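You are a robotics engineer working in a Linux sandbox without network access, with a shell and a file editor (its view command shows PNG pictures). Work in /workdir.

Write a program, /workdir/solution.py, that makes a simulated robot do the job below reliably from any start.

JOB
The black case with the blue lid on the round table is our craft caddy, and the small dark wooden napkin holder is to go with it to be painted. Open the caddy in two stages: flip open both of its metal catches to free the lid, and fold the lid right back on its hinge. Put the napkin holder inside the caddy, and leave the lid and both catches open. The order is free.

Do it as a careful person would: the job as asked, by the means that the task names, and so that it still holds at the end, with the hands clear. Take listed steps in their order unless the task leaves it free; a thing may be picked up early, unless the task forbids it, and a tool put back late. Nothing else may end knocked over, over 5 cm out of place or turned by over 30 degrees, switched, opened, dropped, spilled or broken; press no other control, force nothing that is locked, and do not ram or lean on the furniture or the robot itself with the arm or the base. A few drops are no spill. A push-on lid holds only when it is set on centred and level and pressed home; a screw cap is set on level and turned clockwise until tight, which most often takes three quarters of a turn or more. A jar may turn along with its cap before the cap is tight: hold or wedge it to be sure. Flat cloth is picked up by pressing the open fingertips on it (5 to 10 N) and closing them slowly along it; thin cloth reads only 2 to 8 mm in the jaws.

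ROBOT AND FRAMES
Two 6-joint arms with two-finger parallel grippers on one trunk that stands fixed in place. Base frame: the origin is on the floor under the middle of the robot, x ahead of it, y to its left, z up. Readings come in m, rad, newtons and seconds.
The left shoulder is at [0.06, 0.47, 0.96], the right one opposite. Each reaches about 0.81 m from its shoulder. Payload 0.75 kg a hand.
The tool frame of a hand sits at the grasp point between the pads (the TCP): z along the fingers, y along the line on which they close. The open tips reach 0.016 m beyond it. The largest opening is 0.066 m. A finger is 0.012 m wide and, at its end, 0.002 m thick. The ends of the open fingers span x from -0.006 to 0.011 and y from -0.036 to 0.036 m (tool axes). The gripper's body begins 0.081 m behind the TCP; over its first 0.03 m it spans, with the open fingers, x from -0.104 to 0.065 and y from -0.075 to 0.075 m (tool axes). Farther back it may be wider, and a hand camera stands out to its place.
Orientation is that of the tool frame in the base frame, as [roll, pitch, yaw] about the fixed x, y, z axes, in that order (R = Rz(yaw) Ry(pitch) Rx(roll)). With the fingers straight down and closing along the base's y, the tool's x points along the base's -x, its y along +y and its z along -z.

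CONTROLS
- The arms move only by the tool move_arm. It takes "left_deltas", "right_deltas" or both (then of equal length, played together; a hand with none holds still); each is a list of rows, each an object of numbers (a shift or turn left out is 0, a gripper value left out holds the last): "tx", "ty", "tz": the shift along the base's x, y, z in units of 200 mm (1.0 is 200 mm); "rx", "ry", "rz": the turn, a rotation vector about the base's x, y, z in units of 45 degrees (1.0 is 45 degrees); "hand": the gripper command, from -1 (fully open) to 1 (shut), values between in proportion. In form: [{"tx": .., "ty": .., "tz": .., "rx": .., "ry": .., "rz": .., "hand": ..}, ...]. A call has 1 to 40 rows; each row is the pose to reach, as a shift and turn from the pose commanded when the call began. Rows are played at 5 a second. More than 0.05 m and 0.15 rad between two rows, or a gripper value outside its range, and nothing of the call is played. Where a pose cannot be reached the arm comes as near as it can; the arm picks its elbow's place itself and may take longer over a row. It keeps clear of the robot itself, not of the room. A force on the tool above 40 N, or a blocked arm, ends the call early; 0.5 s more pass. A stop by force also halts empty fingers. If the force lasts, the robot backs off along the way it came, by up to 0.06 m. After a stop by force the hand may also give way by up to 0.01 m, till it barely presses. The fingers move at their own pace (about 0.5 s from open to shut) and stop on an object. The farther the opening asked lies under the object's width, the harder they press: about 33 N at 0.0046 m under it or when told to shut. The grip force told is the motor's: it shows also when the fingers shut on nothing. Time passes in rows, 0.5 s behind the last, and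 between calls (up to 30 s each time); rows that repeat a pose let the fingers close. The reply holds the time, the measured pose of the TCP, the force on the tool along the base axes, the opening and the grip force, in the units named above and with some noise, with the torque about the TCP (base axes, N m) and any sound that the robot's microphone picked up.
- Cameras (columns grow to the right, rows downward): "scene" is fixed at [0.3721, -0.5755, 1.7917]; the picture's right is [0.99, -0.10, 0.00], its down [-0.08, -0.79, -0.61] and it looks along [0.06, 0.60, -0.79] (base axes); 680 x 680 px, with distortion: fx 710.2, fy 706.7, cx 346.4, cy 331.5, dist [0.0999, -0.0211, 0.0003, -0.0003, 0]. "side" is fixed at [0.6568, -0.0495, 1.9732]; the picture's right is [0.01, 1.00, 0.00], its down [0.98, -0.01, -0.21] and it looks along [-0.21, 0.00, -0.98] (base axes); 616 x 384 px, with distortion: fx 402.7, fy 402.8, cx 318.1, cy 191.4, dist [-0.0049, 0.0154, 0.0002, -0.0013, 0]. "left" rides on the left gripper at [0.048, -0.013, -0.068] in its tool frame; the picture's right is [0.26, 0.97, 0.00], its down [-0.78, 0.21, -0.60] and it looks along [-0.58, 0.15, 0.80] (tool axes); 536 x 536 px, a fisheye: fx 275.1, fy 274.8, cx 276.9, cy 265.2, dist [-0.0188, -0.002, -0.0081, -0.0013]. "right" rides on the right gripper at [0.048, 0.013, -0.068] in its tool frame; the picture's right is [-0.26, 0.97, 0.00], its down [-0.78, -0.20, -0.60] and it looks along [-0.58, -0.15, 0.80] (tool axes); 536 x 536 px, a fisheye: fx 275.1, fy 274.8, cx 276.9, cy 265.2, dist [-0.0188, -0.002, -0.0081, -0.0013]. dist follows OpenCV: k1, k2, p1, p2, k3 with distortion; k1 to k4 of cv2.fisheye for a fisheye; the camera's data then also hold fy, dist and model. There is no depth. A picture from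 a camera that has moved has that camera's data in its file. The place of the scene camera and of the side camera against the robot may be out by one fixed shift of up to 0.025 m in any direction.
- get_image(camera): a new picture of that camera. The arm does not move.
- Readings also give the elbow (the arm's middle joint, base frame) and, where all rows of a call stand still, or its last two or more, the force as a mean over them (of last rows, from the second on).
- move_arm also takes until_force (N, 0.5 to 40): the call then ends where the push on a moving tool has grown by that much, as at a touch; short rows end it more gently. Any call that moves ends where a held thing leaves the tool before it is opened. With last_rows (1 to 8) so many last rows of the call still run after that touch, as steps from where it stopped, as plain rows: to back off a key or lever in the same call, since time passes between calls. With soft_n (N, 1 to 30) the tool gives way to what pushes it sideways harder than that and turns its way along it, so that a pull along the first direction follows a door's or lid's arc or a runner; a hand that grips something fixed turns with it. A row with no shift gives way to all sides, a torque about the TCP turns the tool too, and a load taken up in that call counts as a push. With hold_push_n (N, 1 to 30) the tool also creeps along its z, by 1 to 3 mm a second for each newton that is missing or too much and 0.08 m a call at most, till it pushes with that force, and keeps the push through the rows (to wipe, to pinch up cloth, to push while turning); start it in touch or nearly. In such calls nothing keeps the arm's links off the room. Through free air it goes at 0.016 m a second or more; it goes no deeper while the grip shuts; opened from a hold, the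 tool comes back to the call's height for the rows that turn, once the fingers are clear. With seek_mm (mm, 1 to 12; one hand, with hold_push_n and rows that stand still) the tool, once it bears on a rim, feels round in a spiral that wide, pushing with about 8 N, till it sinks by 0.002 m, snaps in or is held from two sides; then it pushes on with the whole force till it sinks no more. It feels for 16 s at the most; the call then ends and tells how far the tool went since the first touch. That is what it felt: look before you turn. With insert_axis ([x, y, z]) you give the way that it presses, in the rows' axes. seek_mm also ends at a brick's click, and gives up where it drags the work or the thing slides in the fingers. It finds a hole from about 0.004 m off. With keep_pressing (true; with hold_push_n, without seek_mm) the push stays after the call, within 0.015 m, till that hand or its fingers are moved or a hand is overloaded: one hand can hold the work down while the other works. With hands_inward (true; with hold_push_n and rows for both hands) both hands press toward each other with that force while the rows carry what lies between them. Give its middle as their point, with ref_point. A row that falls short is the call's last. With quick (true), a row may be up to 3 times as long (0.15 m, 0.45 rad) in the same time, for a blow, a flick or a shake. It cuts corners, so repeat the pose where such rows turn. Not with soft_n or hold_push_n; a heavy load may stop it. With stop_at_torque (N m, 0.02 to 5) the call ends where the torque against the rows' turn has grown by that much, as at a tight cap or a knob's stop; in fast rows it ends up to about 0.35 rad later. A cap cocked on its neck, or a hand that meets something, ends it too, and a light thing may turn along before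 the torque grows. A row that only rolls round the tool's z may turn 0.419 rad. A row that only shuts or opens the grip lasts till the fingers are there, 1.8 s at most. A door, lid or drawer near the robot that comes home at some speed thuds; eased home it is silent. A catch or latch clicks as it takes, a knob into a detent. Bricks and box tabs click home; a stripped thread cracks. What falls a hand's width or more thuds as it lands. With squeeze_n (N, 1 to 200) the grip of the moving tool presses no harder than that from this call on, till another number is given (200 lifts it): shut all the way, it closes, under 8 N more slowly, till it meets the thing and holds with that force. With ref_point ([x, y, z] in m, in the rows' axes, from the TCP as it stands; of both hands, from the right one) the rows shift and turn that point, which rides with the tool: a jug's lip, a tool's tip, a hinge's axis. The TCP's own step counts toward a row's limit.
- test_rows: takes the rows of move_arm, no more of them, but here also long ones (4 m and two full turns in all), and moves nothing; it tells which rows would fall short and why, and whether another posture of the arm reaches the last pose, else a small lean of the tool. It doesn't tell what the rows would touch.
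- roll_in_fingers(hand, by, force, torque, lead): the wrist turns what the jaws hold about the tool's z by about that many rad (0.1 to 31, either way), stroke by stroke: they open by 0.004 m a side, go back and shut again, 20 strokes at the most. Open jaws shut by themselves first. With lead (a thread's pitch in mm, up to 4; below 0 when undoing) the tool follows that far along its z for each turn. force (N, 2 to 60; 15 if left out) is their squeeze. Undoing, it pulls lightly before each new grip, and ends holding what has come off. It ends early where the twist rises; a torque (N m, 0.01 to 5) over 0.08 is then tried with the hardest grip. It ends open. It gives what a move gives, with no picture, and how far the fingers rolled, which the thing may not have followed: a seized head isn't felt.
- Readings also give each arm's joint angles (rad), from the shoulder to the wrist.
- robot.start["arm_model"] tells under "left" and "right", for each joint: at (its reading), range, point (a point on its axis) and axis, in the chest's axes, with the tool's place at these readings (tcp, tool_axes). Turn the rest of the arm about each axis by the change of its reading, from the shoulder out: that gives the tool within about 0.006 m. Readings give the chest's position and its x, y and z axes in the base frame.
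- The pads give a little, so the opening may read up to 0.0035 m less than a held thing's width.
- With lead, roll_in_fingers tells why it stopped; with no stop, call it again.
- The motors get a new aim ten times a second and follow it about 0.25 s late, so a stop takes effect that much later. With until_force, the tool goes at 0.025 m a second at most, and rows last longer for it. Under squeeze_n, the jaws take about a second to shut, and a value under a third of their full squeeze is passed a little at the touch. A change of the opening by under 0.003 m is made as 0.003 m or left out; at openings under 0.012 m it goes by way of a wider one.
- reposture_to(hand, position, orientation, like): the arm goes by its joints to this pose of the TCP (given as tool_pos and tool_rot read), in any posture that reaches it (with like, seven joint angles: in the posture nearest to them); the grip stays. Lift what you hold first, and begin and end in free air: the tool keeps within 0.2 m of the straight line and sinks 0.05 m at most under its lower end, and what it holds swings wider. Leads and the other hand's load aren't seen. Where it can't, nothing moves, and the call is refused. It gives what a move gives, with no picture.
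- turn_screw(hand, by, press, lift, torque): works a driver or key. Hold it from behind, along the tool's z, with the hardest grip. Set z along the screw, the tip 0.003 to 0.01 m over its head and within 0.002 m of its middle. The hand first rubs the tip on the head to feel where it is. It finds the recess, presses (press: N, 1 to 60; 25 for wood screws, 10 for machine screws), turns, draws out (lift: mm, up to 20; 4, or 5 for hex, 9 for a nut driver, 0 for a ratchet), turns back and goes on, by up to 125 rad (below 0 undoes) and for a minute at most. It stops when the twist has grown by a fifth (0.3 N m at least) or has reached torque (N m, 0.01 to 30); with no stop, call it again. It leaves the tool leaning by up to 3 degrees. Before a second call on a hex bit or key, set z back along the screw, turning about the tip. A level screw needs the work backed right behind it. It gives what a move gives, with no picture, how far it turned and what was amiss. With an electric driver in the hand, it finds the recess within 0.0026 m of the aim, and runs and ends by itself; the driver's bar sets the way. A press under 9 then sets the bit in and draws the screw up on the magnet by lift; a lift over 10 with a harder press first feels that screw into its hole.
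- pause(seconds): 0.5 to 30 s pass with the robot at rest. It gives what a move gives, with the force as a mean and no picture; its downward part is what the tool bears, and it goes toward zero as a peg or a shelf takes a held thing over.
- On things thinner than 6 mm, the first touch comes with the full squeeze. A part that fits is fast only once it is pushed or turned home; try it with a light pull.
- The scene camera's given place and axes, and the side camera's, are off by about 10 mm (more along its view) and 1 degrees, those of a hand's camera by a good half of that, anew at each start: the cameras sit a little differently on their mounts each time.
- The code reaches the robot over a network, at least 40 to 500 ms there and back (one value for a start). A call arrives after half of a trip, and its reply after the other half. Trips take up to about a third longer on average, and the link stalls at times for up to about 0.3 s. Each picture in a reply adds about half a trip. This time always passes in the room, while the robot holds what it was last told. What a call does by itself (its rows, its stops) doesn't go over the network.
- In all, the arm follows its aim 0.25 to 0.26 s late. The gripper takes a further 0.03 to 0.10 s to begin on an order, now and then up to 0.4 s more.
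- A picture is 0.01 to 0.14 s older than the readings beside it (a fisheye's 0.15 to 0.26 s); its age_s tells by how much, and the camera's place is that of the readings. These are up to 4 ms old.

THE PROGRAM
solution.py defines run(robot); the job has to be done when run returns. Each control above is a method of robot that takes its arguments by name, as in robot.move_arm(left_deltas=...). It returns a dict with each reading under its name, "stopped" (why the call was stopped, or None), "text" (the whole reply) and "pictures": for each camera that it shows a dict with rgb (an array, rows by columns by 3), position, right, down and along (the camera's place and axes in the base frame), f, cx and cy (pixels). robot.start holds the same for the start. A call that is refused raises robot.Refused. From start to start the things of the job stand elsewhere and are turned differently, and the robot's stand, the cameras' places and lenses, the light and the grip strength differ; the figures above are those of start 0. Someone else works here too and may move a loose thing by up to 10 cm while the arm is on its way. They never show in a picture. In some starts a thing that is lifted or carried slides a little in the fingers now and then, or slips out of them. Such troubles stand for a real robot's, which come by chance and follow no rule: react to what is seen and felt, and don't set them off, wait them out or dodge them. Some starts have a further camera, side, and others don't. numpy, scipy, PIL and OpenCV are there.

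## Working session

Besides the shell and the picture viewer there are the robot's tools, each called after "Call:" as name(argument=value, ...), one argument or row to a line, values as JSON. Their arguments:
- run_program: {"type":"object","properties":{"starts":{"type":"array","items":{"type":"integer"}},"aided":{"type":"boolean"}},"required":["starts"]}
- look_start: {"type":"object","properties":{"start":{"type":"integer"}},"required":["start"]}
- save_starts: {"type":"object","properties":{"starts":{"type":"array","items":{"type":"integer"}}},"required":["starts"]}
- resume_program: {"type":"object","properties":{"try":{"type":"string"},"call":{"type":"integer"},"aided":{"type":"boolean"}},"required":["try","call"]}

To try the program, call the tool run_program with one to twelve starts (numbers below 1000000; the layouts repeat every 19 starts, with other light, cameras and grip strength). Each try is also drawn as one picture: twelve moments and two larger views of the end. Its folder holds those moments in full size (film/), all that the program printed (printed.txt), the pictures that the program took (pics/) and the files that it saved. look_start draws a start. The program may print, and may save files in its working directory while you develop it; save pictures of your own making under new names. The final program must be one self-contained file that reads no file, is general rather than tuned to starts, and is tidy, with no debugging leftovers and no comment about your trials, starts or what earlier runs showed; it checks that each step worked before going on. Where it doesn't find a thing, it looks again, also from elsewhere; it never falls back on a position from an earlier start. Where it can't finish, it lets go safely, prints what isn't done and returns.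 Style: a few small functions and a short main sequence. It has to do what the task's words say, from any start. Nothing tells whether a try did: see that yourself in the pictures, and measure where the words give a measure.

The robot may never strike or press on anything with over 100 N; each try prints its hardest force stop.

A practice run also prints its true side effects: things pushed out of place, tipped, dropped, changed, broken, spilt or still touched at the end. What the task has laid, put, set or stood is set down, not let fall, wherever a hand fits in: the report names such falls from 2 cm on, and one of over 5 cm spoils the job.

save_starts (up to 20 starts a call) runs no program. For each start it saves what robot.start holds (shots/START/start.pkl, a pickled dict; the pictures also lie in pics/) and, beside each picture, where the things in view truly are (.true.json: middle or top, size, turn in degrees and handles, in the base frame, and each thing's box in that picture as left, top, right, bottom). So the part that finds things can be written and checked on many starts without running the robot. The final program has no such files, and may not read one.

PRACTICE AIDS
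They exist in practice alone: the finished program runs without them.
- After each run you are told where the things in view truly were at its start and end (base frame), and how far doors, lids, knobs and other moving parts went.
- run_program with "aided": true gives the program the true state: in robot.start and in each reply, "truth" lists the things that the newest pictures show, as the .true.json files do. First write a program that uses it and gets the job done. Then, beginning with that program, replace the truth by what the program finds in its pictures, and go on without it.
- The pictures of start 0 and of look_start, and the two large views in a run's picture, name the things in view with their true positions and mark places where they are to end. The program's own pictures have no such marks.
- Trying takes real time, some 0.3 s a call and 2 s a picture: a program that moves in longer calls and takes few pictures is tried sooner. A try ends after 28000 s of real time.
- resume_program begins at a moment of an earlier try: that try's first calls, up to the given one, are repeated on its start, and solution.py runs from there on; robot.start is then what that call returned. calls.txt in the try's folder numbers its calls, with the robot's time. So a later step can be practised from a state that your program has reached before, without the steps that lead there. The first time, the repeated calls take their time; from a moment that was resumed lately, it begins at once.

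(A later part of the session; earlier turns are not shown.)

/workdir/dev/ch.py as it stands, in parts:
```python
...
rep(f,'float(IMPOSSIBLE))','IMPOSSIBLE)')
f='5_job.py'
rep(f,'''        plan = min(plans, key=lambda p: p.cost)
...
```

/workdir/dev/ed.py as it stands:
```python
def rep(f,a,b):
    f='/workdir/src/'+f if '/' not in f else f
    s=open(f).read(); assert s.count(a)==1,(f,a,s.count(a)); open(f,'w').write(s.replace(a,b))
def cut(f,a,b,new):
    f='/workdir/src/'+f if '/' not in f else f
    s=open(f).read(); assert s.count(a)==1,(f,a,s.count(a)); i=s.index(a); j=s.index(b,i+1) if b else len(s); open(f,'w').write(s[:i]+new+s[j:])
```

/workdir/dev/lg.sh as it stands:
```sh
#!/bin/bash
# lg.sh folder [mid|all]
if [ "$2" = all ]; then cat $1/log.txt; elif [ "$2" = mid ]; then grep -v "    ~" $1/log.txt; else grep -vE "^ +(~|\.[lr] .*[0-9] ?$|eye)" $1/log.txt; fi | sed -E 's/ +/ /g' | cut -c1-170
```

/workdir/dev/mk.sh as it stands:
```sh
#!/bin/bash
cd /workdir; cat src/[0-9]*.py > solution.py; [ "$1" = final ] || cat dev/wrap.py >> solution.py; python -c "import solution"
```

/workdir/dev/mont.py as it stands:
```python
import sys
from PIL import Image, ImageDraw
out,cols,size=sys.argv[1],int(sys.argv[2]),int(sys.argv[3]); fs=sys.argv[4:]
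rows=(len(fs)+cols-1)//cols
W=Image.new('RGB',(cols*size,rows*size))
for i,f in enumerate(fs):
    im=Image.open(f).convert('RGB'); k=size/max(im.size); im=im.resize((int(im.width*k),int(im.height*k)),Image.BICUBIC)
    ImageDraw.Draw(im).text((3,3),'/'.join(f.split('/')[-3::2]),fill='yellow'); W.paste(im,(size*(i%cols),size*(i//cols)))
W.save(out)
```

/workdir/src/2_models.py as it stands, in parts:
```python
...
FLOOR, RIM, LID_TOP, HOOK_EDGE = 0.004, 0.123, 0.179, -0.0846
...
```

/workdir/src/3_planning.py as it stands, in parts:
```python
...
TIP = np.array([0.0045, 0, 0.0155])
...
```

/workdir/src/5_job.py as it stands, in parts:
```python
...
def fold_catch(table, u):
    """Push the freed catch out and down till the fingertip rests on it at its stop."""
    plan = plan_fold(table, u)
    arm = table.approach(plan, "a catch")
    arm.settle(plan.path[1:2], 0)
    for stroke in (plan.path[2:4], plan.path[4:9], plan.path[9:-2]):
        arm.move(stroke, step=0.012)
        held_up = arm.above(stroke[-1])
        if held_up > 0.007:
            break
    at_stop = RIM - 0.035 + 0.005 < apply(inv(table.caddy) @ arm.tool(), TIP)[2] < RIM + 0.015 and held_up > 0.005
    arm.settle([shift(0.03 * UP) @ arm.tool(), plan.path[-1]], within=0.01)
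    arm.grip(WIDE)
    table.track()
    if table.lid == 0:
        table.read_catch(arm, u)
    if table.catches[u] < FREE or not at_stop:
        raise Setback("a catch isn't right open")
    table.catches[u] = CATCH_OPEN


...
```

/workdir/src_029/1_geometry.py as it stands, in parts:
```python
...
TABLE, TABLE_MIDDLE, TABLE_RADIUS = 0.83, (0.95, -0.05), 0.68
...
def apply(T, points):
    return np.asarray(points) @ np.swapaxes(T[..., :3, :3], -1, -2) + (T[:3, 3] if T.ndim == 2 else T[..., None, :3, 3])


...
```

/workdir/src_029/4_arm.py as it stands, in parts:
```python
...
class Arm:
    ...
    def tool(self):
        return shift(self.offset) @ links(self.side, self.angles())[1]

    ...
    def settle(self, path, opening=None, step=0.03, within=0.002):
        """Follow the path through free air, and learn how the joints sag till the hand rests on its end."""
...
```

```bash
cd /workdir; cat runs/034_start81/printed.txt; dev/lg.sh runs/034_start81 mid | grep -v "^ pick " | grep -B22 -A6 "PRINT Setback: a catch isn"; echo ......; dev/lg.sh runs/034_start81 mid | grep -v "^ pick " | grep -B22 -A12 "PRINT Setback: the napkin holder slipped"; cat runs/036_start36/printed.txt
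```

```text
Setback: a catch isn't right open.
Setback: the lid isn't right back.
Setback: the napkin holder slipped out of the fingers.
Setback: the napkin holder has slid in the fingers.
 .l #31 n4 tip[-120 -75 182] F[ 16 -15 12] w0.0 d0.548 
 pressed 16 above 0.2 tip[-120 -75 182] F[ 16 -15 12];
 .l #32 n9 tip[-122 -81 187] F[10 -8 14] w54.4 d0.546 
 .l #33 n5 tip[ -84 -102 253] F[ 17 -15 5] w55.1 d0.552 
 .l #34 n3 tip[ -82 -102 252] F[ 16 -16 6] w66.0 d0.551 
 track m0.53 (0.445,0.074,-176) away 76 TRUE 21 -0 -0 too[0.448, 0.081, 0.891]-176.0/0 nap[0.48, 0.302, 0.867]37.0/0
 eye left [-1.4 -0.6 6.5] m0.48
 register l #36 m0.90 new[1 0 0][-0.1 0.3 -0.2] z[-0.2 0.1 -0. -1.8 -0.2 2.7]
 catches [22.0, 0.0]
== fold_catch #36 -0.112
 plan a catch left cost 0.6 z [-0.41 0.25 -0.88] d0.541
 .l #37 n37 tip[ -88 -141 259] F[ 19 -11 9] w66.0 d0.534 
 eye left [-1.8 -0.7 6.5] m0.91
 register l #39 m0.68 new[0 1 2][-0.2 -0.1 0.4] z[-0.1 0. 0.1 -1.8 -0.3 2.7]
 .l #40 n4 tip[-112 -92 198] F[-17 11 -6] w0.0 d0.543 
 .l #41 n5 tip[-115 -111 181] F[ 19 -13 5] w0.0 d0.521 
 .l #42 n14 tip[-114 -123 186] F[-3 0 4] w0.0 d0.515 
 .l #43 n5 tip[ -86 -144 256] F[-1 -1 -9] w0.0 d0.533 
 .l #44 n3 tip[ -86 -145 256] F[ 1 0 -8] w66.0 d0.533 
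 track m0.59 (0.444,0.073,-176) away 76 TRUE 54 -0 -0 too[0.448, 0.081, 0.891]-176.0/0 nap[0.48, 0.302, 0.867]37.0/0
 register l #46 m0.70 new[0 0 0][-0.1 -0.2 0.2] z[-0.1 -0. 0.2 -1.8 -0.3 2.6]
 catches [22.0, 0.0]
PRINT Setback: a catch isn't right open.
 track m0.58 (0.444,0.073,-176) away 76 TRUE 54 -0 -0 too[0.448, 0.081, 0.891]-176.0/0 nap[0.48, 0.302, 0.867]37.0/0
== fold_catch #47 -0.112
 plan a catch left cost 0.6 z [-0.41 0.25 -0.88] d0.541
 .l #48 n13 tip[ -86 -141 262] F[ 0 -1 -8] w66.0 d0.535 
 register l #50 m0.69 new[0 0 0][-0.1 -0.1 0.2] z[-0.1 -0.1 0.2 -1.8 -0.4 2.6]
 .l #51 n4 tip[-114 -93 203] F[-17 12 -6] w0.0 d0.541 
......
 pressed 4 above 4.3 tip[ 27 -3 187] F[-13 -16 -2];
 .r #137 n3 tip[ 26 -2 184] F[-6 -8 3] w22.1 d0.565 
 .r #138 n18 tip[ 30 156 243] F[-1 0 10] w22.1 d0.408 
 .r #139 n3 tip[ 28 158 238] F[ 1 -1 5] w44.5 d0.408 
 .r #140 n10 tip[ 55 231 209] F[13 3 -5] w44.9 d0.375 
 .r #141 n5 tip[ 67 251 208] F[15 3 -6] w44.9 d0.365 
 .r #142 n33 tip[318 441 458] F[ 2 2 -8] w66.0 d0.522 
 lid 105.0 TRUE 95 95 105 too[0.499, 0.022, 0.891]-167.0/0 nap[0.48, 0.302, 0.867]37.0/0
 track m0.55 (0.496,0.016,-167) away 37 TRUE 95 95 105 too[0.499, 0.022, 0.891]-167.0/0 nap[0.48, 0.302, 0.867]37.0/0
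 track m0.55 (0.496,0.016,-167) away 37 TRUE 95 95 105 too[0.499, 0.022, 0.891]-167.0/0 nap[0.48, 0.302, 0.867]37.0/0
 holder m0.61 (0.478,0.295,36) z0.830 TRUE 95 95 105 too[0.499, 0.022, 0.891]-167.0/0 nap[0.48, 0.302, 0.867]37.0/0
== pick_holder #146
 .l #147 n13 tip[ -7 -236 139] F[ 2 -1 7] w66.0 d0.480 
 nearby #148 m0.83 [ 1.3 -1.6 -2.2] [-0.1 -0.1 0. ] TRUE 95 95 105 too[0.499, 0.022, 0.891]-167.0/0 nap[0.48, 0.302, 0.867]37.0/0
 .l #149 n4 tip[ -11 -234 88] F[ 1 -2 6] w40.1 d0.444 
 .l #150 n4 tip[ -30 -242 50] F[ 1 -3 6] w40.1 d0.436 
 .l #151 n4 tip[ -36 -245 36] F[ 0 -2 6] w22.1 d0.435 
 .l #152 n3 tip[ -37 -245 36] F[-2 1 6] w6.5 d0.435 
 lift 0.0 [ 0. 0. 30.]
 .l #153 n5 tip[ -35 -246 63] F[ 2 0 -11] w6.5 d0.440 
 held #154 m0.80 tilt 0 tip [-22 -22 37] was [-20 -22 38] turn 0 [478 294 893] [0.479, 0.303, 0.895]36.0/0
 plan the inside of the caddy left cost 3.5 z [-0.44 0.25 -0.86] d0.583
PRINT Setback: the napkin holder slipped out of the fingers.
 track m0.55 (0.496,0.016,-167) away 37 TRUE 95 95 105 too[0.499, 0.022, 0.891]-167.0/0 nap[0.501, 0.281, 0.88]-127.0/90
 .l #157 n18 tip[-138 -422 184] F[18 -6 1] w0.0 d0.446 
 .l #159 n25 tip[-54 -55 130] F[-14 15 -2] w66.0 d0.536 
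 fallen #160 m0.43 at [574 34 834] [643 99 874] [ 0. 0. -1.] [0.501, 0.281, 0.88]-127.0/90
 .l #162 n73 tip[ 78 -33 140] F[-12 12 -1] w66.0 d0.493 
 fallen #163 m0.31 at [418 -2 834] [379 76 892] [-1. -0.1 -0. ] [0.501, 0.281, 0.88]-127.0/90
 .l #164 n30 tip[ 108 -491 457] F[ 4 3 -5] w66.0 d0.520 
 .l #166 n25 tip[ -79 -261 137] F[3 1 6] w66.0 d0.500 
 fallen #167 m0.90 at [492 272 830] [500 273 878] [-1. 0. 0.] [0.501, 0.281, 0.88]-127.0/90
== pick_holder #167
 .l #168 n13 tip[ -74 -286 168] F[-21 5 -8] w66.0 d0.550 
 nearby #169 m0.90 [ 0.1 -0.7 0.3] [-0.2 0. -0.4] TRUE 95 95 105 too[0.499, 0.022, 0.891]-167.0/0 nap[0.501, 0.281, 0.88]-127.0/90
```

```bash
cd /workdir/dev && ./py - <<'E'
from ed import *
rep('5_job.py','''    arm.settle(plan.path[1:2], 0)
    for stroke''','''    arm.settle(plan.path[1:2], 0, within=0.004)
    for stroke''')
rep('5_job.py','''    at_stop = RIM - 0.035 + 0.005 < apply(inv(table.caddy) @ arm.tool(), TIP)[2] < RIM + 0.015 and held_up > 0.005
''','''    at_stop = held_up > 0.005 and apply(arm.tool(), TIP)[2] < TABLE + RIM + 0.015
''')
E
cd ..; dev/mk.sh; awk 'length>120' src/*.py | wc -l; python -m pyflakes --version; python -m black --version; python -m pycodestyle --version
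```

```text
38
python3.13: No module named pyflakes
python3.13: No module named black
python3.13: No module named pycodestyle
```

Call:
run_program(
  starts=[93,100,104,106,108,109,111,112,113,116,119,121],
  aided=true,
)

```text
start 93: the program ran to its end; ended at 422 s after 208 calls; force stops 13, the hardest at 40 N; side effects: none; picture: runs/038_start93/film.png
truly, at the start (base frame, m): left catch of the tool box middle [0.684, 0.144, 0.987], turned to -0.0 degrees (shut 0.0, open 95.0); right catch of the tool box middle [0.462, 0.111, 0.987], turned to -0.0 degrees (shut 0.0, open 95.0); tool box lid middle [0.589, 0.018, 0.997], turned to -0.0 degrees (shut 0.0, open 105.0); napkin holder middle [0.491, 0.253, 0.867], turned 178.0 degrees; tool box middle [0.589, 0.017, 0.891], turned -172.0 degrees; blue reel of thread middle [0.5, -0.429, 0.85], turned 90.0 degrees; table window left curtain middle [0.603, 0.716, 1.288], slid to 0.0 (shut 0.0, open 0.2)
truly, at the end (base frame, m): left catch of the tool box middle [0.647, 0.196, 0.93], turned to 95.0 degrees (shut 0.0, open 95.0); right catch of the tool box middle [0.426, 0.163, 0.93], turned to 95.0 degrees (shut 0.0, open 95.0); tool box lid middle [0.56, 0.018, 0.997], turned to -0.0 degrees (shut 0.0, open 105.0); napkin holder middle [0.491, 0.253, 0.867], turned 178.0 degrees; tool box middle [0.56, 0.017, 0.891], turned -172.0 degrees; table window left curtain middle [0.603, 0.716, 1.288], slid to 0.0 (shut 0.0, open 0.2)
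truly, parts that move: left catch of the tool box turns from 0 (shut) to 95 (open) degrees: -0 at the start, -0 to 95 on the way, 95 at the end; right catch of the tool box turns from 0 (shut) to 95 (open) degrees: -0 at the start, -0 to 95 on the way, 95 at the end; tool box lid turns from 0 (shut) to 105 (open) degrees: -0 at the start, -0 to 7.9 on the way, -0 at the end; table window left curtain slides from 0 (shut) to 200 (open) mm: 0 at the start, 0 to 0 on the way, 0 at the end
Setback: the right arm is blocked.
Setback: the right arm is blocked.
Setback: the right arm is blocked.
Setback: the right arm is blocked.
Setback: the right arm is blocked.
Setback: the right arm is blocked.
Not done: the lid and the napkin holder.

start 100: the program ran to its end; ended at 288 s after 141 calls; force stops 0; side effects: none; picture: runs/038_start100/film.png
truly, at the start (base frame, m): left catch of the tool box middle [0.622, 0.175, 0.987], turned to -0.0 degrees (shut 0.0, open 95.0); right catch of the tool box middle [0.399, 0.158, 0.987], turned to -0.0 degrees (shut 0.0, open 95.0); tool box lid middle [0.519, 0.056, 0.997], turned to -0.0 degrees (shut 0.0, open 105.0); napkin holder middle [0.48, 0.302, 0.867], turned 37.0 degrees; tool box middle [0.519, 0.055, 0.891], turned -176.0 degrees; blue reel of thread middle [0.464, -0.4, 0.85], turned 90.0 degrees
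truly, at the end (base frame, m): left catch of the tool box middle [0.596, 0.21, 0.93], turned to 95.0 degrees (shut 0.0, open 95.0); right catch of the tool box middle [0.372, 0.192, 0.93], turned to 95.0 degrees (shut 0.0, open 95.0); tool box lid middle [0.511, -0.137, 1.047], turned to 105.0 degrees (shut 0.0, open 105.0); napkin holder middle [0.424, 0.029, 0.871], turned 5.0 degrees; tool box middle [0.497, 0.037, 0.891], turned -175.0 degrees
truly, parts that move: left catch of the tool box turns from 0 (shut) to 95 (open) degrees: -0 at the start, -0 to 95 on the way, 95 at the end; right catch of the tool box turns from 0 (shut) to 95 (open) degrees: -0 at the start, -0 to 95 on the way, 95 at the end; tool box lid turns from 0 (shut) to 105 (open) degrees: -0 at the start, -0 to 105 on the way, 105 at the end

start 104: the program ran to its end; ended at 347 s after 150 calls; force stops 0; side effects: none; picture: runs/038_start104/film.png
truly, at the start (base frame, m): left catch of the tool box middle [0.641, -0.207, 0.987], turned to 0.0 degrees (shut 0.0, open 95.0); right catch of the tool box middle [0.424, -0.151, 0.987], turned to 0.0 degrees (shut 0.0, open 95.0); tool box lid middle [0.505, -0.286, 0.997], turned to -0.0 degrees (shut 0.0, open 105.0); napkin holder middle [0.528, 0.26, 0.867], turned -69.0 degrees; tool box middle [0.505, -0.287, 0.891], turned 166.0 degrees; blue reel of thread middle [0.546, -0.5, 0.85], turned 90.0 degrees; table window left curtain middle [0.603, 0.716, 1.288], slid to 0.0 (shut 0.0, open 0.2)
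truly, at the end (base frame, m): left catch of the tool box middle [0.653, -0.149, 0.93], turned to 95.0 degrees (shut 0.0, open 95.0); right catch of the tool box middle [0.435, -0.098, 0.93], turned to 95.0 degrees (shut 0.0, open 95.0); tool box lid middle [0.466, -0.454, 1.047], turned to 105.0 degrees (shut 0.0, open 105.0); napkin holder middle [0.514, -0.263, 0.871], turned 167.0 degrees; tool box middle [0.506, -0.284, 0.891], turned 167.0 degrees; table window left curtain middle [0.603, 0.716, 1.288], slid to 0.0 (shut 0.0, open 0.2)
truly, parts that move: left catch of the tool box turns from 0 (shut) to 95 (open) degrees: 0 at the start, 0 to 95 on the way, 95 at the end; right catch of the tool box turns from 0 (shut) to 95 (open) degrees: 0 at the start, 0 to 95 on the way, 95 at the end; tool box lid turns from 0 (shut) to 105 (open) degrees: -0 at the start, -0 to 105 on the way, 105 at the end; table window left curtain slides from 0 (shut) to 200 (open) mm: 0 at the start, 0 to 0 on the way, 0 at the end

start 106: the program ran to its end; ended at 324 s after 146 calls; force stops 0; side effects: none; picture: runs/038_start106/film.png
truly, at the start (base frame, m): left catch of the tool box middle [0.526, 0.053, 0.987], turned to -0.0 degrees (shut 0.0, open 95.0); right catch of the tool box middle [0.364, -0.102, 0.987], turned to -0.0 degrees (shut 0.0, open 95.0); tool box lid middle [0.521, -0.104, 0.997], turned to -0.0 degrees (shut 0.0, open 105.0); napkin holder middle [0.541, 0.234, 0.867], turned -49.0 degrees; tool box middle [0.522, -0.105, 0.891], turned -136.0 degrees; blue reel of thread middle [0.5, -0.469, 0.85], turned 90.0 degrees
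truly, at the end (base frame, m): left catch of the tool box middle [0.526, 0.093, 0.93], turned to 95.0 degrees (shut 0.0, open 95.0); right catch of the tool box middle [0.338, -0.028, 0.93], turned to 95.0 degrees (shut 0.0, open 95.0); tool box lid middle [0.615, -0.252, 1.047], turned to 105.0 degrees (shut 0.0, open 105.0); napkin holder middle [0.585, -0.066, 0.871], turned -132.0 degrees; tool box middle [0.521, -0.106, 0.891], turned -147.0 degrees
truly, parts that move: left catch of the tool box turns from 0 (shut) to 95 (open) degrees: -0 at the start, -0 to 95 on the way, 95 at the end; right catch of the tool box turns from 0 (shut) to 95 (open) degrees: -0 at the start, -0 to 95 on the way, 95 at the end; tool box lid turns from 0 (shut) to 105 (open) degrees: -0 at the start, -0 to 105 on the way, 105 at the end

start 108: the program ran to its end; ended at 294 s after 139 calls; force stops 0; side effects: none; picture: runs/038_start108/film.png
truly, at the start (base frame, m): left catch of the tool box middle [0.384, 0.051, 0.987], turned to -0.0 degrees (shut 0.0, open 95.0); right catch of the tool box middle [0.508, -0.136, 0.987], turned to -0.0 degrees (shut 0.0, open 95.0); tool box lid middle [0.538, 0.018, 0.997], turned to -0.0 degrees (shut 0.0, open 105.0); napkin holder middle [0.569, 0.329, 0.867], turned 118.0 degrees; tool box middle [0.539, 0.019, 0.891], turned -56.0 degrees; blue reel of thread middle [0.5, -0.325, 0.85], turned 90.0 degrees
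truly, at the end (base frame, m): left catch of the tool box middle [0.32, -0.013, 0.93], turned to 95.0 degrees (shut 0.0, open 95.0); right catch of the tool box middle [0.481, -0.169, 0.93], turned to 95.0 degrees (shut 0.0, open 95.0); tool box lid middle [0.636, 0.152, 1.047], turned to 105.0 degrees (shut 0.0, open 105.0); napkin holder middle [0.466, 0.044, 0.871], turned 136.0 degrees; tool box middle [0.515, 0.027, 0.891], turned -44.0 degrees
truly, parts that move: left catch of the tool box turns from 0 (shut) to 95 (open) degrees: -0 at the start, -0 to 95 on the way, 95 at the end; right catch of the tool box turns from 0 (shut) to 95 (open) degrees: -0 at the start, -0 to 95 on the way, 95 at the end; tool box lid turns from 0 (shut) to 105 (open) degrees: -0 at the start, -0 to 105 on the way, 105 at the end

start 109: the program ran to its end; ended at 335 s after 144 calls; force stops 0; side effects: none; picture: runs/038_start109/film.png
truly, at the start (base frame, m): left catch of the tool box middle [0.395, -0.038, 0.987], turned to -0.0 degrees (shut 0.0, open 95.0); right catch of the tool box middle [0.617, -0.01, 0.987], turned to -0.0 degrees (shut 0.0, open 95.0); tool box lid middle [0.492, 0.086, 0.997], turned to -0.0 degrees (shut 0.0, open 105.0); napkin holder middle [0.573, 0.325, 0.867], turned -168.0 degrees; tool box middle [0.492, 0.087, 0.891], turned 7.0 degrees; blue reel of thread middle [0.5, -0.369, 0.85], turned 90.0 degrees
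truly, at the end (base frame, m): left catch of the tool box middle [0.355, -0.078, 0.93], turned to 95.0 degrees (shut 0.0, open 95.0); right catch of the tool box middle [0.576, -0.111, 0.93], turned to 95.0 degrees (shut 0.0, open 95.0); tool box lid middle [0.515, 0.241, 1.047], turned to 105.0 degrees (shut 0.0, open 105.0); napkin holder middle [0.394, 0.102, 0.871], turned -8.0 degrees; tool box middle [0.49, 0.068, 0.891], turned -8.0 degrees
truly, parts that move: left catch of the tool box turns from 0 (shut) to 95 (open) degrees: -0 at the start, -0 to 95 on the way, 95 at the end; right catch of the tool box turns from 0 (shut) to 95 (open) degrees: -0 at the start, -0 to 95 on the way, 95 at the end; tool box lid turns from 0 (shut) to 105 (open) degrees: -0 at the start, -0 to 105 on the way, 105 at the end
Setback: the napkin holder has slid in the fingers.

start 111: the program ran to its end; ended at 360 s after 145 calls; force stops 0; side effects: none; picture: runs/038_start111/film.png
truly, at the start (base frame, m): left catch of the tool box middle [0.601, -0.047, 0.987], turned to -0.0 degrees (shut 0.0, open 95.0); right catch of the tool box middle [0.378, -0.056, 0.987], turned to -0.0 degrees (shut 0.0, open 95.0); tool box lid middle [0.494, -0.162, 0.997], turned to -0.0 degrees (shut 0.0, open 105.0); napkin holder middle [0.548, 0.33, 0.867], turned 4.0 degrees; tool box middle [0.494, -0.163, 0.891], turned -178.0 degrees; blue reel of thread middle [0.5, -0.415, 0.85], turned 90.0 degrees
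truly, at the end (base frame, m): left catch of the tool box middle [0.604, -0.001, 0.93], turned to 95.0 degrees (shut 0.0, open 95.0); right catch of the tool box middle [0.38, -0.007, 0.93], turned to 95.0 degrees (shut 0.0, open 95.0); tool box lid middle [0.5, -0.343, 1.047], turned to 105.0 degrees (shut 0.0, open 105.0); napkin holder middle [0.525, -0.191, 0.871], turned 179.0 degrees; tool box middle [0.496, -0.169, 0.891], turned -179.0 degrees
truly, parts that move: left catch of the tool box turns from 0 (shut) to 95 (open) degrees: -0 at the start, -0 to 95 on the way, 95 at the end; right catch of the tool box turns from 0 (shut) to 95 (open) degrees: -0 at the start, -0 to 95 on the way, 95 at the end; tool box lid turns from 0 (shut) to 105 (open) degrees: -0 at the start, -0 to 105 on the way, 105 at the end

start 112: the program ran to its end; ended at 353 s after 167 calls; force stops 2, the hardest at 40 N; side effects: none; picture: runs/038_start112/film.png
truly, at the start (base frame, m): left catch of the tool box middle [0.684, 0.144, 0.987], turned to -0.0 degrees (shut 0.0, open 95.0); right catch of the tool box middle [0.462, 0.111, 0.987], turned to -0.0 degrees (shut 0.0, open 95.0); tool box lid middle [0.589, 0.018, 0.997], turned to -0.0 degrees (shut 0.0, open 105.0); napkin holder middle [0.491, 0.253, 0.867], turned 178.0 degrees; tool box middle [0.589, 0.017, 0.891], turned -172.0 degrees; blue reel of thread middle [0.5, -0.429, 0.85], turned 90.0 degrees; table window left curtain middle [0.603, 0.716, 1.288], slid to 0.0 (shut 0.0, open 0.2)
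truly, at the end (base frame, m): left catch of the tool box middle [0.692, 0.184, 0.93], turned to 95.0 degrees (shut 0.0, open 95.0); right catch of the tool box middle [0.469, 0.207, 0.93], turned to 95.0 degrees (shut 0.0, open 95.0); tool box lid middle [0.545, -0.142, 1.047], turned to 105.0 degrees (shut 0.0, open 105.0); napkin holder middle [0.586, 0.023, 0.871], turned 159.0 degrees; tool box middle [0.563, 0.032, 0.891], turned 174.0 degrees; table window left curtain middle [0.603, 0.716, 1.288], slid to 0.0 (shut 0.0, open 0.2)
truly, parts that move: left catch of the tool box turns from 0 (shut) to 95 (open) degrees: -0 at the start, -0 to 95 on the way, 95 at the end; right catch of the tool box turns from 0 (shut) to 95 (open) degrees: -0 at the start, -0 to 95 on the way, 95 at the end; tool box lid turns from 0 (shut) to 105 (open) degrees: -0 at the start, -0 to 105 on the way, 105 at the end; table window left curtain slides from 0 (shut) to 200 (open) mm: 0 at the start, 0 to 0 on the way, 0 at the end
Setback: the right arm is blocked.
Setback: the napkin holder has slid in the fingers.

start 113: the program ran to its end; ended at 32 s after 18 calls; force stops 0; side effects: none; picture: runs/038_start113/film.png
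truly, at the start (base frame, m): left catch of the tool box middle [0.621, 0.055, 0.987], turned to -0.0 degrees (shut 0.0, open 95.0); right catch of the tool box middle [0.454, -0.095, 0.987], turned to -0.0 degrees (shut 0.0, open 95.0); tool box lid middle [0.611, -0.102, 0.997], turned to -0.0 degrees (shut 0.0, open 105.0); napkin holder middle [0.475, 0.3, 0.867], turned 103.0 degrees; tool box middle [0.612, -0.103, 0.891], turned -138.0 degrees; blue reel of thread middle [0.5, -0.429, 0.85], turned 90.0 degrees
truly, at the end (base frame, m): left catch of the tool box middle [0.621, 0.055, 0.987], turned to -0.0 degrees (shut 0.0, open 95.0); right catch of the tool box middle [0.454, -0.095, 0.987], turned to -0.0 degrees (shut 0.0, open 95.0); tool box lid middle [0.611, -0.102, 0.997], turned to -0.0 degrees (shut 0.0, open 105.0); napkin holder middle [0.475, 0.3, 0.867], turned 103.0 degrees; tool box middle [0.612, -0.103, 0.891], turned -138.0 degrees
truly, parts that move: left catch of the tool box turns from 0 (shut) to 95 (open) degrees: -0 at the start, -0 to -0 on the way, -0 at the end; right catch of the tool box turns from 0 (shut) to 95 (open) degrees: -0 at the start, -0 to -0 on the way, -0 at the end; tool box lid turns from 0 (shut) to 105 (open) degrees: -0 at the start, -0 to -0 on the way, -0 at the end
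Setback: a catch is out of reach.
Setback: a catch is out of reach.
Setback: a catch is out of reach.
Setback: a catch is out of reach.
Setback: a catch is out of reach.
Setback: a catch is out of reach.
Setback: a catch is out of reach.
Not done: a catch, the lid and the napkin holder.

start 116: the program ran to its end; ended at 353 s after 150 calls; force stops 0; side effects: none; picture: runs/038_start116/film.png
truly, at the start (base frame, m): left catch of the tool box middle [0.562, 0.134, 0.987], turned to -0.0 degrees (shut 0.0, open 95.0); right catch of the tool box middle [0.352, 0.055, 0.987], turned to -0.0 degrees (shut 0.0, open 95.0); tool box lid middle [0.496, -0.009, 0.997], turned to -0.0 degrees (shut 0.0, open 105.0); napkin holder middle [0.516, 0.269, 0.867], turned -104.0 degrees; tool box middle [0.496, -0.01, 0.891], turned -159.0 degrees; blue reel of thread middle [0.5, -0.378, 0.85], turned 90.0 degrees
truly, at the end (base frame, m): left catch of the tool box middle [0.513, 0.184, 0.93], turned to 95.0 degrees (shut 0.0, open 95.0); right catch of the tool box middle [0.304, 0.103, 0.93], turned to 95.0 degrees (shut 0.0, open 95.0); tool box lid middle [0.531, -0.172, 1.047], turned to 105.0 degrees (shut 0.0, open 105.0); napkin holder middle [0.456, -0.036, 0.871], turned -9.0 degrees; tool box middle [0.468, -0.009, 0.891], turned -159.0 degrees
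truly, parts that move: left catch of the tool box turns from 0 (shut) to 95 (open) degrees: -0 at the start, -0 to 95 on the way, 95 at the end; right catch of the tool box turns from 0 (shut) to 95 (open) degrees: -0 at the start, -0 to 95 on the way, 95 at the end; tool box lid turns from 0 (shut) to 105 (open) degrees: -0 at the start, -0 to 105 on the way, 105 at the end

start 119: the program ran to its end; ended at 360 s after 152 calls; force stops 0; side effects: none; picture: runs/038_start119/film.png
truly, at the start (base frame, m): left catch of the tool box middle [0.622, 0.175, 0.987], turned to -0.0 degrees (shut 0.0, open 95.0); right catch of the tool box middle [0.399, 0.158, 0.987], turned to -0.0 degrees (shut 0.0, open 95.0); tool box lid middle [0.519, 0.056, 0.997], turned to -0.0 degrees (shut 0.0, open 105.0); napkin holder middle [0.48, 0.302, 0.867], turned 37.0 degrees; tool box middle [0.519, 0.055, 0.891], turned -176.0 degrees; blue reel of thread middle [0.464, -0.4, 0.85], turned 90.0 degrees
truly, at the end (base frame, m): left catch of the tool box middle [0.59, 0.205, 0.93], turned to 95.0 degrees (shut 0.0, open 95.0); right catch of the tool box middle [0.367, 0.181, 0.93], turned to 95.0 degrees (shut 0.0, open 95.0); tool box lid middle [0.514, -0.144, 1.047], turned to 105.0 degrees (shut 0.0, open 105.0); napkin holder middle [0.424, 0.02, 0.871], turned -53.0 degrees; tool box middle [0.496, 0.029, 0.891], turned -174.0 degrees
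truly, parts that move: left catch of the tool box turns from 0 (shut) to 95 (open) degrees: -0 at the start, -0 to 95 on the way, 95 at the end; right catch of the tool box turns from 0 (shut) to 95 (open) degrees: -0 at the start, -0 to 95 on the way, 95 at the end; tool box lid turns from 0 (shut) to 105 (open) degrees: -0 at the start, -0 to 105 on the way, 105 at the end
Setback: the napkin holder slipped out of the fingers.

start 121: the program ran to its end; ended at 312 s after 155 calls; force stops 0; side effects: none; picture: runs/038_start121/film.png
truly, at the start (base frame, m): left catch of the tool box middle [0.711, -0.17, 0.987], turned to -0.0 degrees (shut 0.0, open 95.0); right catch of the tool box middle [0.49, -0.208, 0.987], turned to -0.0 degrees (shut 0.0, open 95.0); tool box lid middle [0.619, -0.298, 0.997], turned to -0.0 degrees (shut 0.0, open 105.0); napkin holder middle [0.569, 0.132, 0.867], turned -155.0 degrees; tool box middle [0.619, -0.299, 0.891], turned -170.0 degrees; table window left curtain middle [0.603, 0.616, 1.288], slid to 0.0 (shut 0.0, open 0.2)
truly, at the end (base frame, m): left catch of the tool box middle [0.701, -0.118, 0.93], turned to 95.0 degrees (shut 0.0, open 95.0); right catch of the tool box middle [0.48, -0.156, 0.93], turned to 95.0 degrees (shut 0.0, open 95.0); tool box lid middle [0.649, -0.471, 1.047], turned to 105.0 degrees (shut 0.0, open 105.0); napkin holder middle [0.695, -0.286, 0.871], turned 25.0 degrees; tool box middle [0.618, -0.299, 0.891], turned -170.0 degrees; table window left curtain middle [0.603, 0.616, 1.288], slid to 0.0 (shut 0.0, open 0.2)
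truly, parts that move: left catch of the tool box turns from 0 (shut) to 95 (open) degrees: -0 at the start, -0 to 95 on the way, 95 at the end; right catch of the tool box turns from 0 (shut) to 95 (open) degrees: -0 at the start, -0 to 95 on the way, 95 at the end; tool box lid turns from 0 (shut) to 105 (open) degrees: -0 at the start, -0 to 105 on the way, 105 at the end; table window left curtain slides from 0 (shut) to 200 (open) mm: 0 at the start, 0 to 0 on the way, 0 at the end
```

```bash
cd /workdir; dev/lg.sh runs/038_start93 mid | grep -v "^ pick " | awk '/plan the lid/,0' | head -42; echo ....; dev/lg.sh runs/038_start113 mid | head -20; echo ...;  dev/lg.sh runs/038_start112 mid | grep -v "^ pick " | grep -B10 -A12 "arm is blocked"
```

```text
 plan the lid right cost 6.1 z [-0.74 -0.14 -0.65] d0.577
 .l #126 n5 tip[ 82 -94 296] F[ 13 -15 7] w49.6 d0.533 
 .l #127 n26 tip[ 219 -483 452] F[ 1 -3 -10] w65.6 d0.519 
 .r #128 n25 tip[ 92 10 241] F[-12 -20 -6] w66.0 d0.558 
 register r #130 m0.81 new[3 0 0][ 0. -0.2 -0.3] z[ 0.2 -0.3 0.6 -2. 0.7 1.8]
== swing_by_handle #130
 .r #131 n3 tip[ 59 2 208] F[-15 -20 -6] w50.0 d0.569 
 .r #132 n2 tip[ 56 3 209] F[-15 -22 -6] w50.0 d0.570 
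 .r #133 n2 tip[ 58 5 210] F[ 0 0 -8] w50.0 d0.570 
 .r #134 n6 tip[ 23 -5 187] F[-18 -24 -5] w49.9 d0.585 
 pressed 4 above 3.3 tip[ 23 -5 187] F[-18 -24 -5];
 .r #135 n3 tip[ 23 -4 185] F[ -9 -11 0] w22.1 d0.585 
 .r #136 n4 tip[ 27 4 190] F[-18 -23 -11] w22.1 d0.576 stopped in row 4 (right hand): F at 40 N (the read
 .r #137 n4 tip[ 25 0 188] F[ -9 -13 -8] w22.1 d0.580 stopped in row 3 (right hand): F at 40 N (the read
 .r #138 n3 tip[ 25 0 188] F[-2 -3 0] w45.0 d0.581 
PRINT Setback: the right arm is blocked.
== open_lid #138 1
 lid 0.0 TRUE 95 95 -0 too[0.563, 0.028, 0.891]-172.0/0 nap[0.491, 0.253, 0.867]178.0/0
 track m0.80 (0.557,0.021,-173) away 28 TRUE 95 95 -0 too[0.563, 0.028, 0.891]-172.0/0 nap[0.491, 0.253, 0.867]178.0/0
 holder m0.80 (0.485,0.247,-3) z0.830 TRUE 95 95 -0 too[0.563, 0.028, 0.891]-172.0/0 nap[0.491, 0.253, 0.867]178.0/0
 plan the lid right cost 6.0 z [-0.74 -0.14 -0.65] d0.577
 .r #142 n5 tip[ 43 0 230] F[17 22 5] w45.1 d0.577 
 .r #144 n9 tip[ 90 9 241] F[14 22 5] w66.0 d0.557 
 register r #146 m0.81 new[1 0 0][ 0.1 -0.1 -0. ] z[ 0.2 -0.3 0.8 -2. 0.7 1.8]
== swing_by_handle #146
 .r #147 n3 tip[ 55 2 216] F[-16 -22 -8] w50.0 d0.570 
 .r #148 n2 tip[ 56 2 214] F[ 8 13 5] w50.0 d0.570 
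 .r #149 n2 tip[ 56 5 211] F[16 21 4] w50.0 d0.569 
 .r #150 n6 tip[ 27 -2 187] F[-17 -21 -4] w49.9 d0.580 
 pressed 4 above 3.1 tip[ 27 -2 187] F[-17 -21 -4];
 .r #151 n3 tip[ 25 -2 186] F[-10 -11 2] w22.1 d0.580 
 .r #152 n4 tip[ 31 7 190] F[16 23 -4] w22.0 d0.568 
 .r #153 n19 tip[ 35 20 199] F[-14 -18 -11] w21.9 d0.554 stopped in row 6 (right hand): F at 40 N (the read
 .r #154 n18 tip[ 32 15 193] F[-10 -12 -8] w21.7 d0.557 stopped in row 5 (right hand): F at 40 N (the read
 > heard: click
 .r #155 n3 tip[ 31 16 194] F[-2 -4 -2] w44.6 d0.557 
PRINT Setback: the right arm is blocked.
== open_lid #155 2
 lid 0.0 TRUE 95 95 -0 too[0.56, 0.016, 0.891]-173.0/0 nap[0.491, 0.253, 0.867]178.0/0
 track m0.80 (0.554,0.009,-173) away 29 TRUE 95 95 -0 too[0.56, 0.016, 0.891]-173.0/0 nap[0.491, 0.253, 0.867]178.0/0
 holder m0.80 (0.485,0.247,-3) z0.830 TRUE 95 95 -0 too[0.56, 0.016, 0.891]-173.0/0 nap[0.491, 0.253, 0.867]178.0/0
 plan the lid right cost 3.4 z [-0.64 -0.16 -0.75] d0.584
....
 eye left [ 2.7 -3.8 7.6] m0.68
 eye right [-1.7 2. -2.3] m0.85
 .l #3 n5 tip[-126 -640 360] F[ 0 -1 -7] w66.0 d0.485 
 .l #5 n9 tip[-112 -653 455] F[ 1 2 -9] w66.0 d0.519 
 .r #6 n13 tip[382 116 298] F[-14 -6 -10] w66.0 d0.488 
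 .r #8 n25 tip[ 75 -69 285] F[-13 -17 -6] w66.0 d0.527 
 register r #9 m0.88 new[20 6 -5][-1. 1.1 0. ] z[-0. 0.2 0.2 0.8 0.5 -1. ]
 survey (0.609,-0.099,-138) ['scene', 'side'] [array([ 378., -119.]), array([370., -72.]), array([456., -74.]), array([ 491., -443.])] TRUE -0 -0 -0 too[0.612, -0.103, 0.
 holder m0.80 (0.473,0.305,103) z0.830 TRUE -0 -0 -0 too[0.612, -0.103, 0.891]-138.0/0 nap[0.475, 0.3, 0.867]103.0/0
 track m0.84 (0.609,-0.099,-138) away 0 TRUE -0 -0 -0 too[0.612, -0.103, 0.891]-138.0/0 nap[0.475, 0.3, 0.867]103.0/0
== release_catch #11 -0.112 0
 plan a catch left cost inf z [ 0.38 -0.41 -0.83] d0.880
PRINT Setback: a catch is out of reach.
 track m0.84 (0.609,-0.099,-138) away 0 TRUE -0 -0 -0 too[0.612, -0.103, 0.891]-138.0/0 nap[0.475, 0.3, 0.867]103.0/0
== release_catch #12 -0.112 1
 plan a catch left cost inf z [ 0.38 -0.41 -0.83] d0.880
PRINT Setback: a catch is out of reach.
 track m0.83 (0.609,-0.099,-138) away 0 TRUE -0 -0 -0 too[0.612, -0.103, 0.891]-138.0/0 nap[0.475, 0.3, 0.867]103.0/0
== release_catch #13 -0.112 2
 plan a catch left cost inf z [ 0.38 -0.41 -0.83] d0.880
...
 .l #15 n26 tip[ 239 -502 458] F[ 1 -2 -10] w66.0 d0.519 
 .r #16 n24 tip[ 88 12 244] F[-16 -20 -8] w66.0 d0.572 
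 register r #18 m0.84 new[ 3 -8 -3][-0.7 -0.1 -1.1] z[-0.3 0. 0.2 -0.9 0.5 0.6]
 .r #19 n3 tip[ 60 5 212] F[-18 -20 -9] w49.9 d0.583 
 .r #20 n6 tip[ 34 -7 189] F[-22 -23 -4] w49.9 d0.596 
 pressed 4 above 5.8 tip[ 34 -7 189] F[-22 -23 -4];
 .r #21 n3 tip[ 31 -4 185] F[-24 -26 -1] w22.0 d0.597 
 .r #22 n20 tip[ 46 -5 185] F[-24 -27 -6] w22.0 d0.588 stopped in row 5 (right hand): F at 40 N (the read
 .r #23 n19 tip[ 44 -9 185] F[0 5 3] w22.0 d0.592 stopped in row 3 (right hand): F at 40 N (the read
 .r #24 n3 tip[ 45 -9 189] F[-18 -22 -8] w50.2 d0.592 
PRINT Setback: the right arm is blocked.
 track m0.73 (0.576,0.013,-172) away 12 TRUE 0 0 -0 too[0.577, 0.019, 0.891]-172.0/0 nap[0.491, 0.253, 0.867]178.0/0
== slide_caddy #25
 plan the caddy's handle right cost 4.1 z [-0.64 -0.21 -0.74] d0.588
 .r #26 n5 tip[ 50 1 228] F[22 25 8] w50.2 d0.590 
 .r #28 n9 tip[ 87 15 243] F[18 22 7] w66.0 d0.571 
 register r #30 m0.82 new[ 0 -1 0][ 0. 0. -0.3] z[-0.3 -0. 0.3 -1. 0.6 0.7]
 .r #31 n3 tip[ 58 2 213] F[-18 -21 -7] w49.9 d0.583 
 .r #32 n2 tip[ 57 4 213] F[21 27 8] w49.9 d0.581 
 .r #33 n2 tip[ 59 5 212] F[21 26 8] w49.9 d0.579 
 .r #34 n6 tip[ 34 -2 188] F[-21 -24 -5] w49.9 d0.591 
 pressed 4 above 5.3 tip[ 34 -2 188] F[-21 -24 -5];
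 .r #35 n3 tip[ 33 -1 185] F[-10 -13 0] w22.0 d0.591 
```

```bash
cd /workdir; ls runs/038_start113/pics | head -30; dev/lg.sh runs/038_start93 | grep -v "^ pick " | grep -E "==|plan|PRINT|track|survey" | head -50 | cut -c1-130; cd dev; ./py mont.py /tmp/m.png 3 600 $(ls ../runs/038_start113/pics/*.png | head -6)
```

```text
000_left.json
000_left.png
000_right.json
000_right.png
000_scene.json
000_scene.png
000_side.json
000_side.png
001_scene.json
001_scene.png
002_side.json
002_side.png
011_right.json
011_right.png
012_scene.json
012_scene.png
013_scene.json
013_scene.png
014_scene.json
014_scene.png
015_scene.json
015_scene.png
016_scene.json
016_scene.png
017_scene.json
017_scene.png
018_scene.json
018_scene.png
019_scene.json
019_scene.png
 survey (0.583,0.010,-172) ['scene', 'side'] [array([ 484., -425.]), array([ 489., -409.])] TRUE -0 -0 -0 too[0.589, 0.017, 0.891]
 track m0.69 (0.583,0.009,-172) away 0 TRUE -0 -0 -0 too[0.589, 0.017, 0.891]-172.0/0 nap[0.491, 0.253, 0.867]178.0/0
== slide_caddy #11
 plan the caddy's handle right cost 4.2 z [-0.64 -0.21 -0.74] d0.589
PRINT Setback: the right arm is blocked.
 track m0.83 (0.561,0.014,-173) away 23 TRUE 0 0 -0 too[0.567, 0.021, 0.891]-173.0/0 nap[0.491, 0.253, 0.867]178.0/0
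== slide_caddy #23
 plan the caddy's handle right cost 3.5 z [-0.64 -0.21 -0.74] d0.581
 track m0.81 (0.443,0.061,-173) away 149 TRUE -0 -0 -0 too[0.449, 0.068, 0.891]-173.0/0 nap[0.491, 0.253, 0.867]178.0/0
== release_catch #41 -0.112 1
 plan a catch left cost 2.2 z [-0.55 -0.07 -0.83] d0.563
 track m0.49 (0.447,0.057,-174) away 144 TRUE 24 0 -0 too[0.453, 0.064, 0.891]-174.0/0 nap[0.491, 0.253, 0.867]178.0/0
== fold_catch #59 -0.112
 plan a catch left cost 0.7 z [-0.5 0.24 -0.83] d0.530
 track m0.48 (0.447,0.057,-174) away 144 TRUE 95 -0 -0 too[0.453, 0.065, 0.891]-174.0/0 nap[0.491, 0.253, 0.867]178.0/0
 track m0.50 (0.447,0.057,-174) away 144 TRUE 95 -0 -0 too[0.453, 0.065, 0.891]-174.0/0 nap[0.491, 0.253, 0.867]178.0/0
== release_catch #71 0.112 0
 plan a catch left cost 0.3 z [-0.28 -0.18 -0.94] d0.539
 track m0.72 (0.452,0.050,-173) away 137 TRUE 95 28 -0 too[0.458, 0.057, 0.891]-172.0/0 nap[0.491, 0.253, 0.867]178.0/0
== fold_catch #91 0.112
 plan a catch left cost 0.2 z [ 0. 0.14 -0.99] d0.515
 track m0.57 (0.452,0.049,-173) away 137 TRUE 95 95 -0 too[0.458, 0.056, 0.891]-173.0/0 nap[0.491, 0.253, 0.867]178.0/0
== open_lid #105 0
 track m0.60 (0.452,0.049,-173) away 137 TRUE 95 95 -0 too[0.458, 0.056, 0.891]-173.0/0 nap[0.491, 0.253, 0.867]178.0/0
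== slide_caddy #107
 plan the caddy's handle left cost 3.5 z [-0.53 0.34 -0.77] d0.570
 track m0.73 (0.558,0.021,-173) away 27 TRUE 95 95 -0 too[0.565, 0.028, 0.891]-172.0/0 nap[0.491, 0.253, 0.867]178.0/0
 plan the lid right cost 6.1 z [-0.74 -0.14 -0.65] d0.577
== swing_by_handle #130
PRINT Setback: the right arm is blocked.
== open_lid #138 1
 track m0.80 (0.557,0.021,-173) away 28 TRUE 95 95 -0 too[0.563, 0.028, 0.891]-172.0/0 nap[0.491, 0.253, 0.867]178.0/0
 plan the lid right cost 6.0 z [-0.74 -0.14 -0.65] d0.577
== swing_by_handle #146
PRINT Setback: the right arm is blocked.
== open_lid #155 2
 track m0.80 (0.554,0.009,-173) away 29 TRUE 95 95 -0 too[0.56, 0.016, 0.891]-173.0/0 nap[0.491, 0.253, 0.867]178.0/0
 plan the lid right cost 3.4 z [-0.64 -0.16 -0.75] d0.584
== swing_by_handle #163
PRINT Setback: the right arm is blocked.
== open_lid #171 3
 track m0.81 (0.553,0.010,-173) away 30 TRUE 95 95 -0 too[0.559, 0.018, 0.891]-172.0/0 nap[0.491, 0.253, 0.867]178.0/0
 plan the lid right cost 3.4 z [-0.64 -0.16 -0.75] d0.585
== swing_by_handle #179
PRINT Setback: the right arm is blocked.
== open_lid #187 4
 track m0.83 (0.552,0.010,-172) away 31 TRUE 95 95 -0 too[0.558, 0.018, 0.891]-172.0/0 nap[0.491, 0.253, 0.867]178.0/0
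 plan the lid right cost 3.3 z [-0.64 -0.16 -0.75] d0.583
== swing_by_handle #195
PRINT Setback: the right arm is blocked.
```

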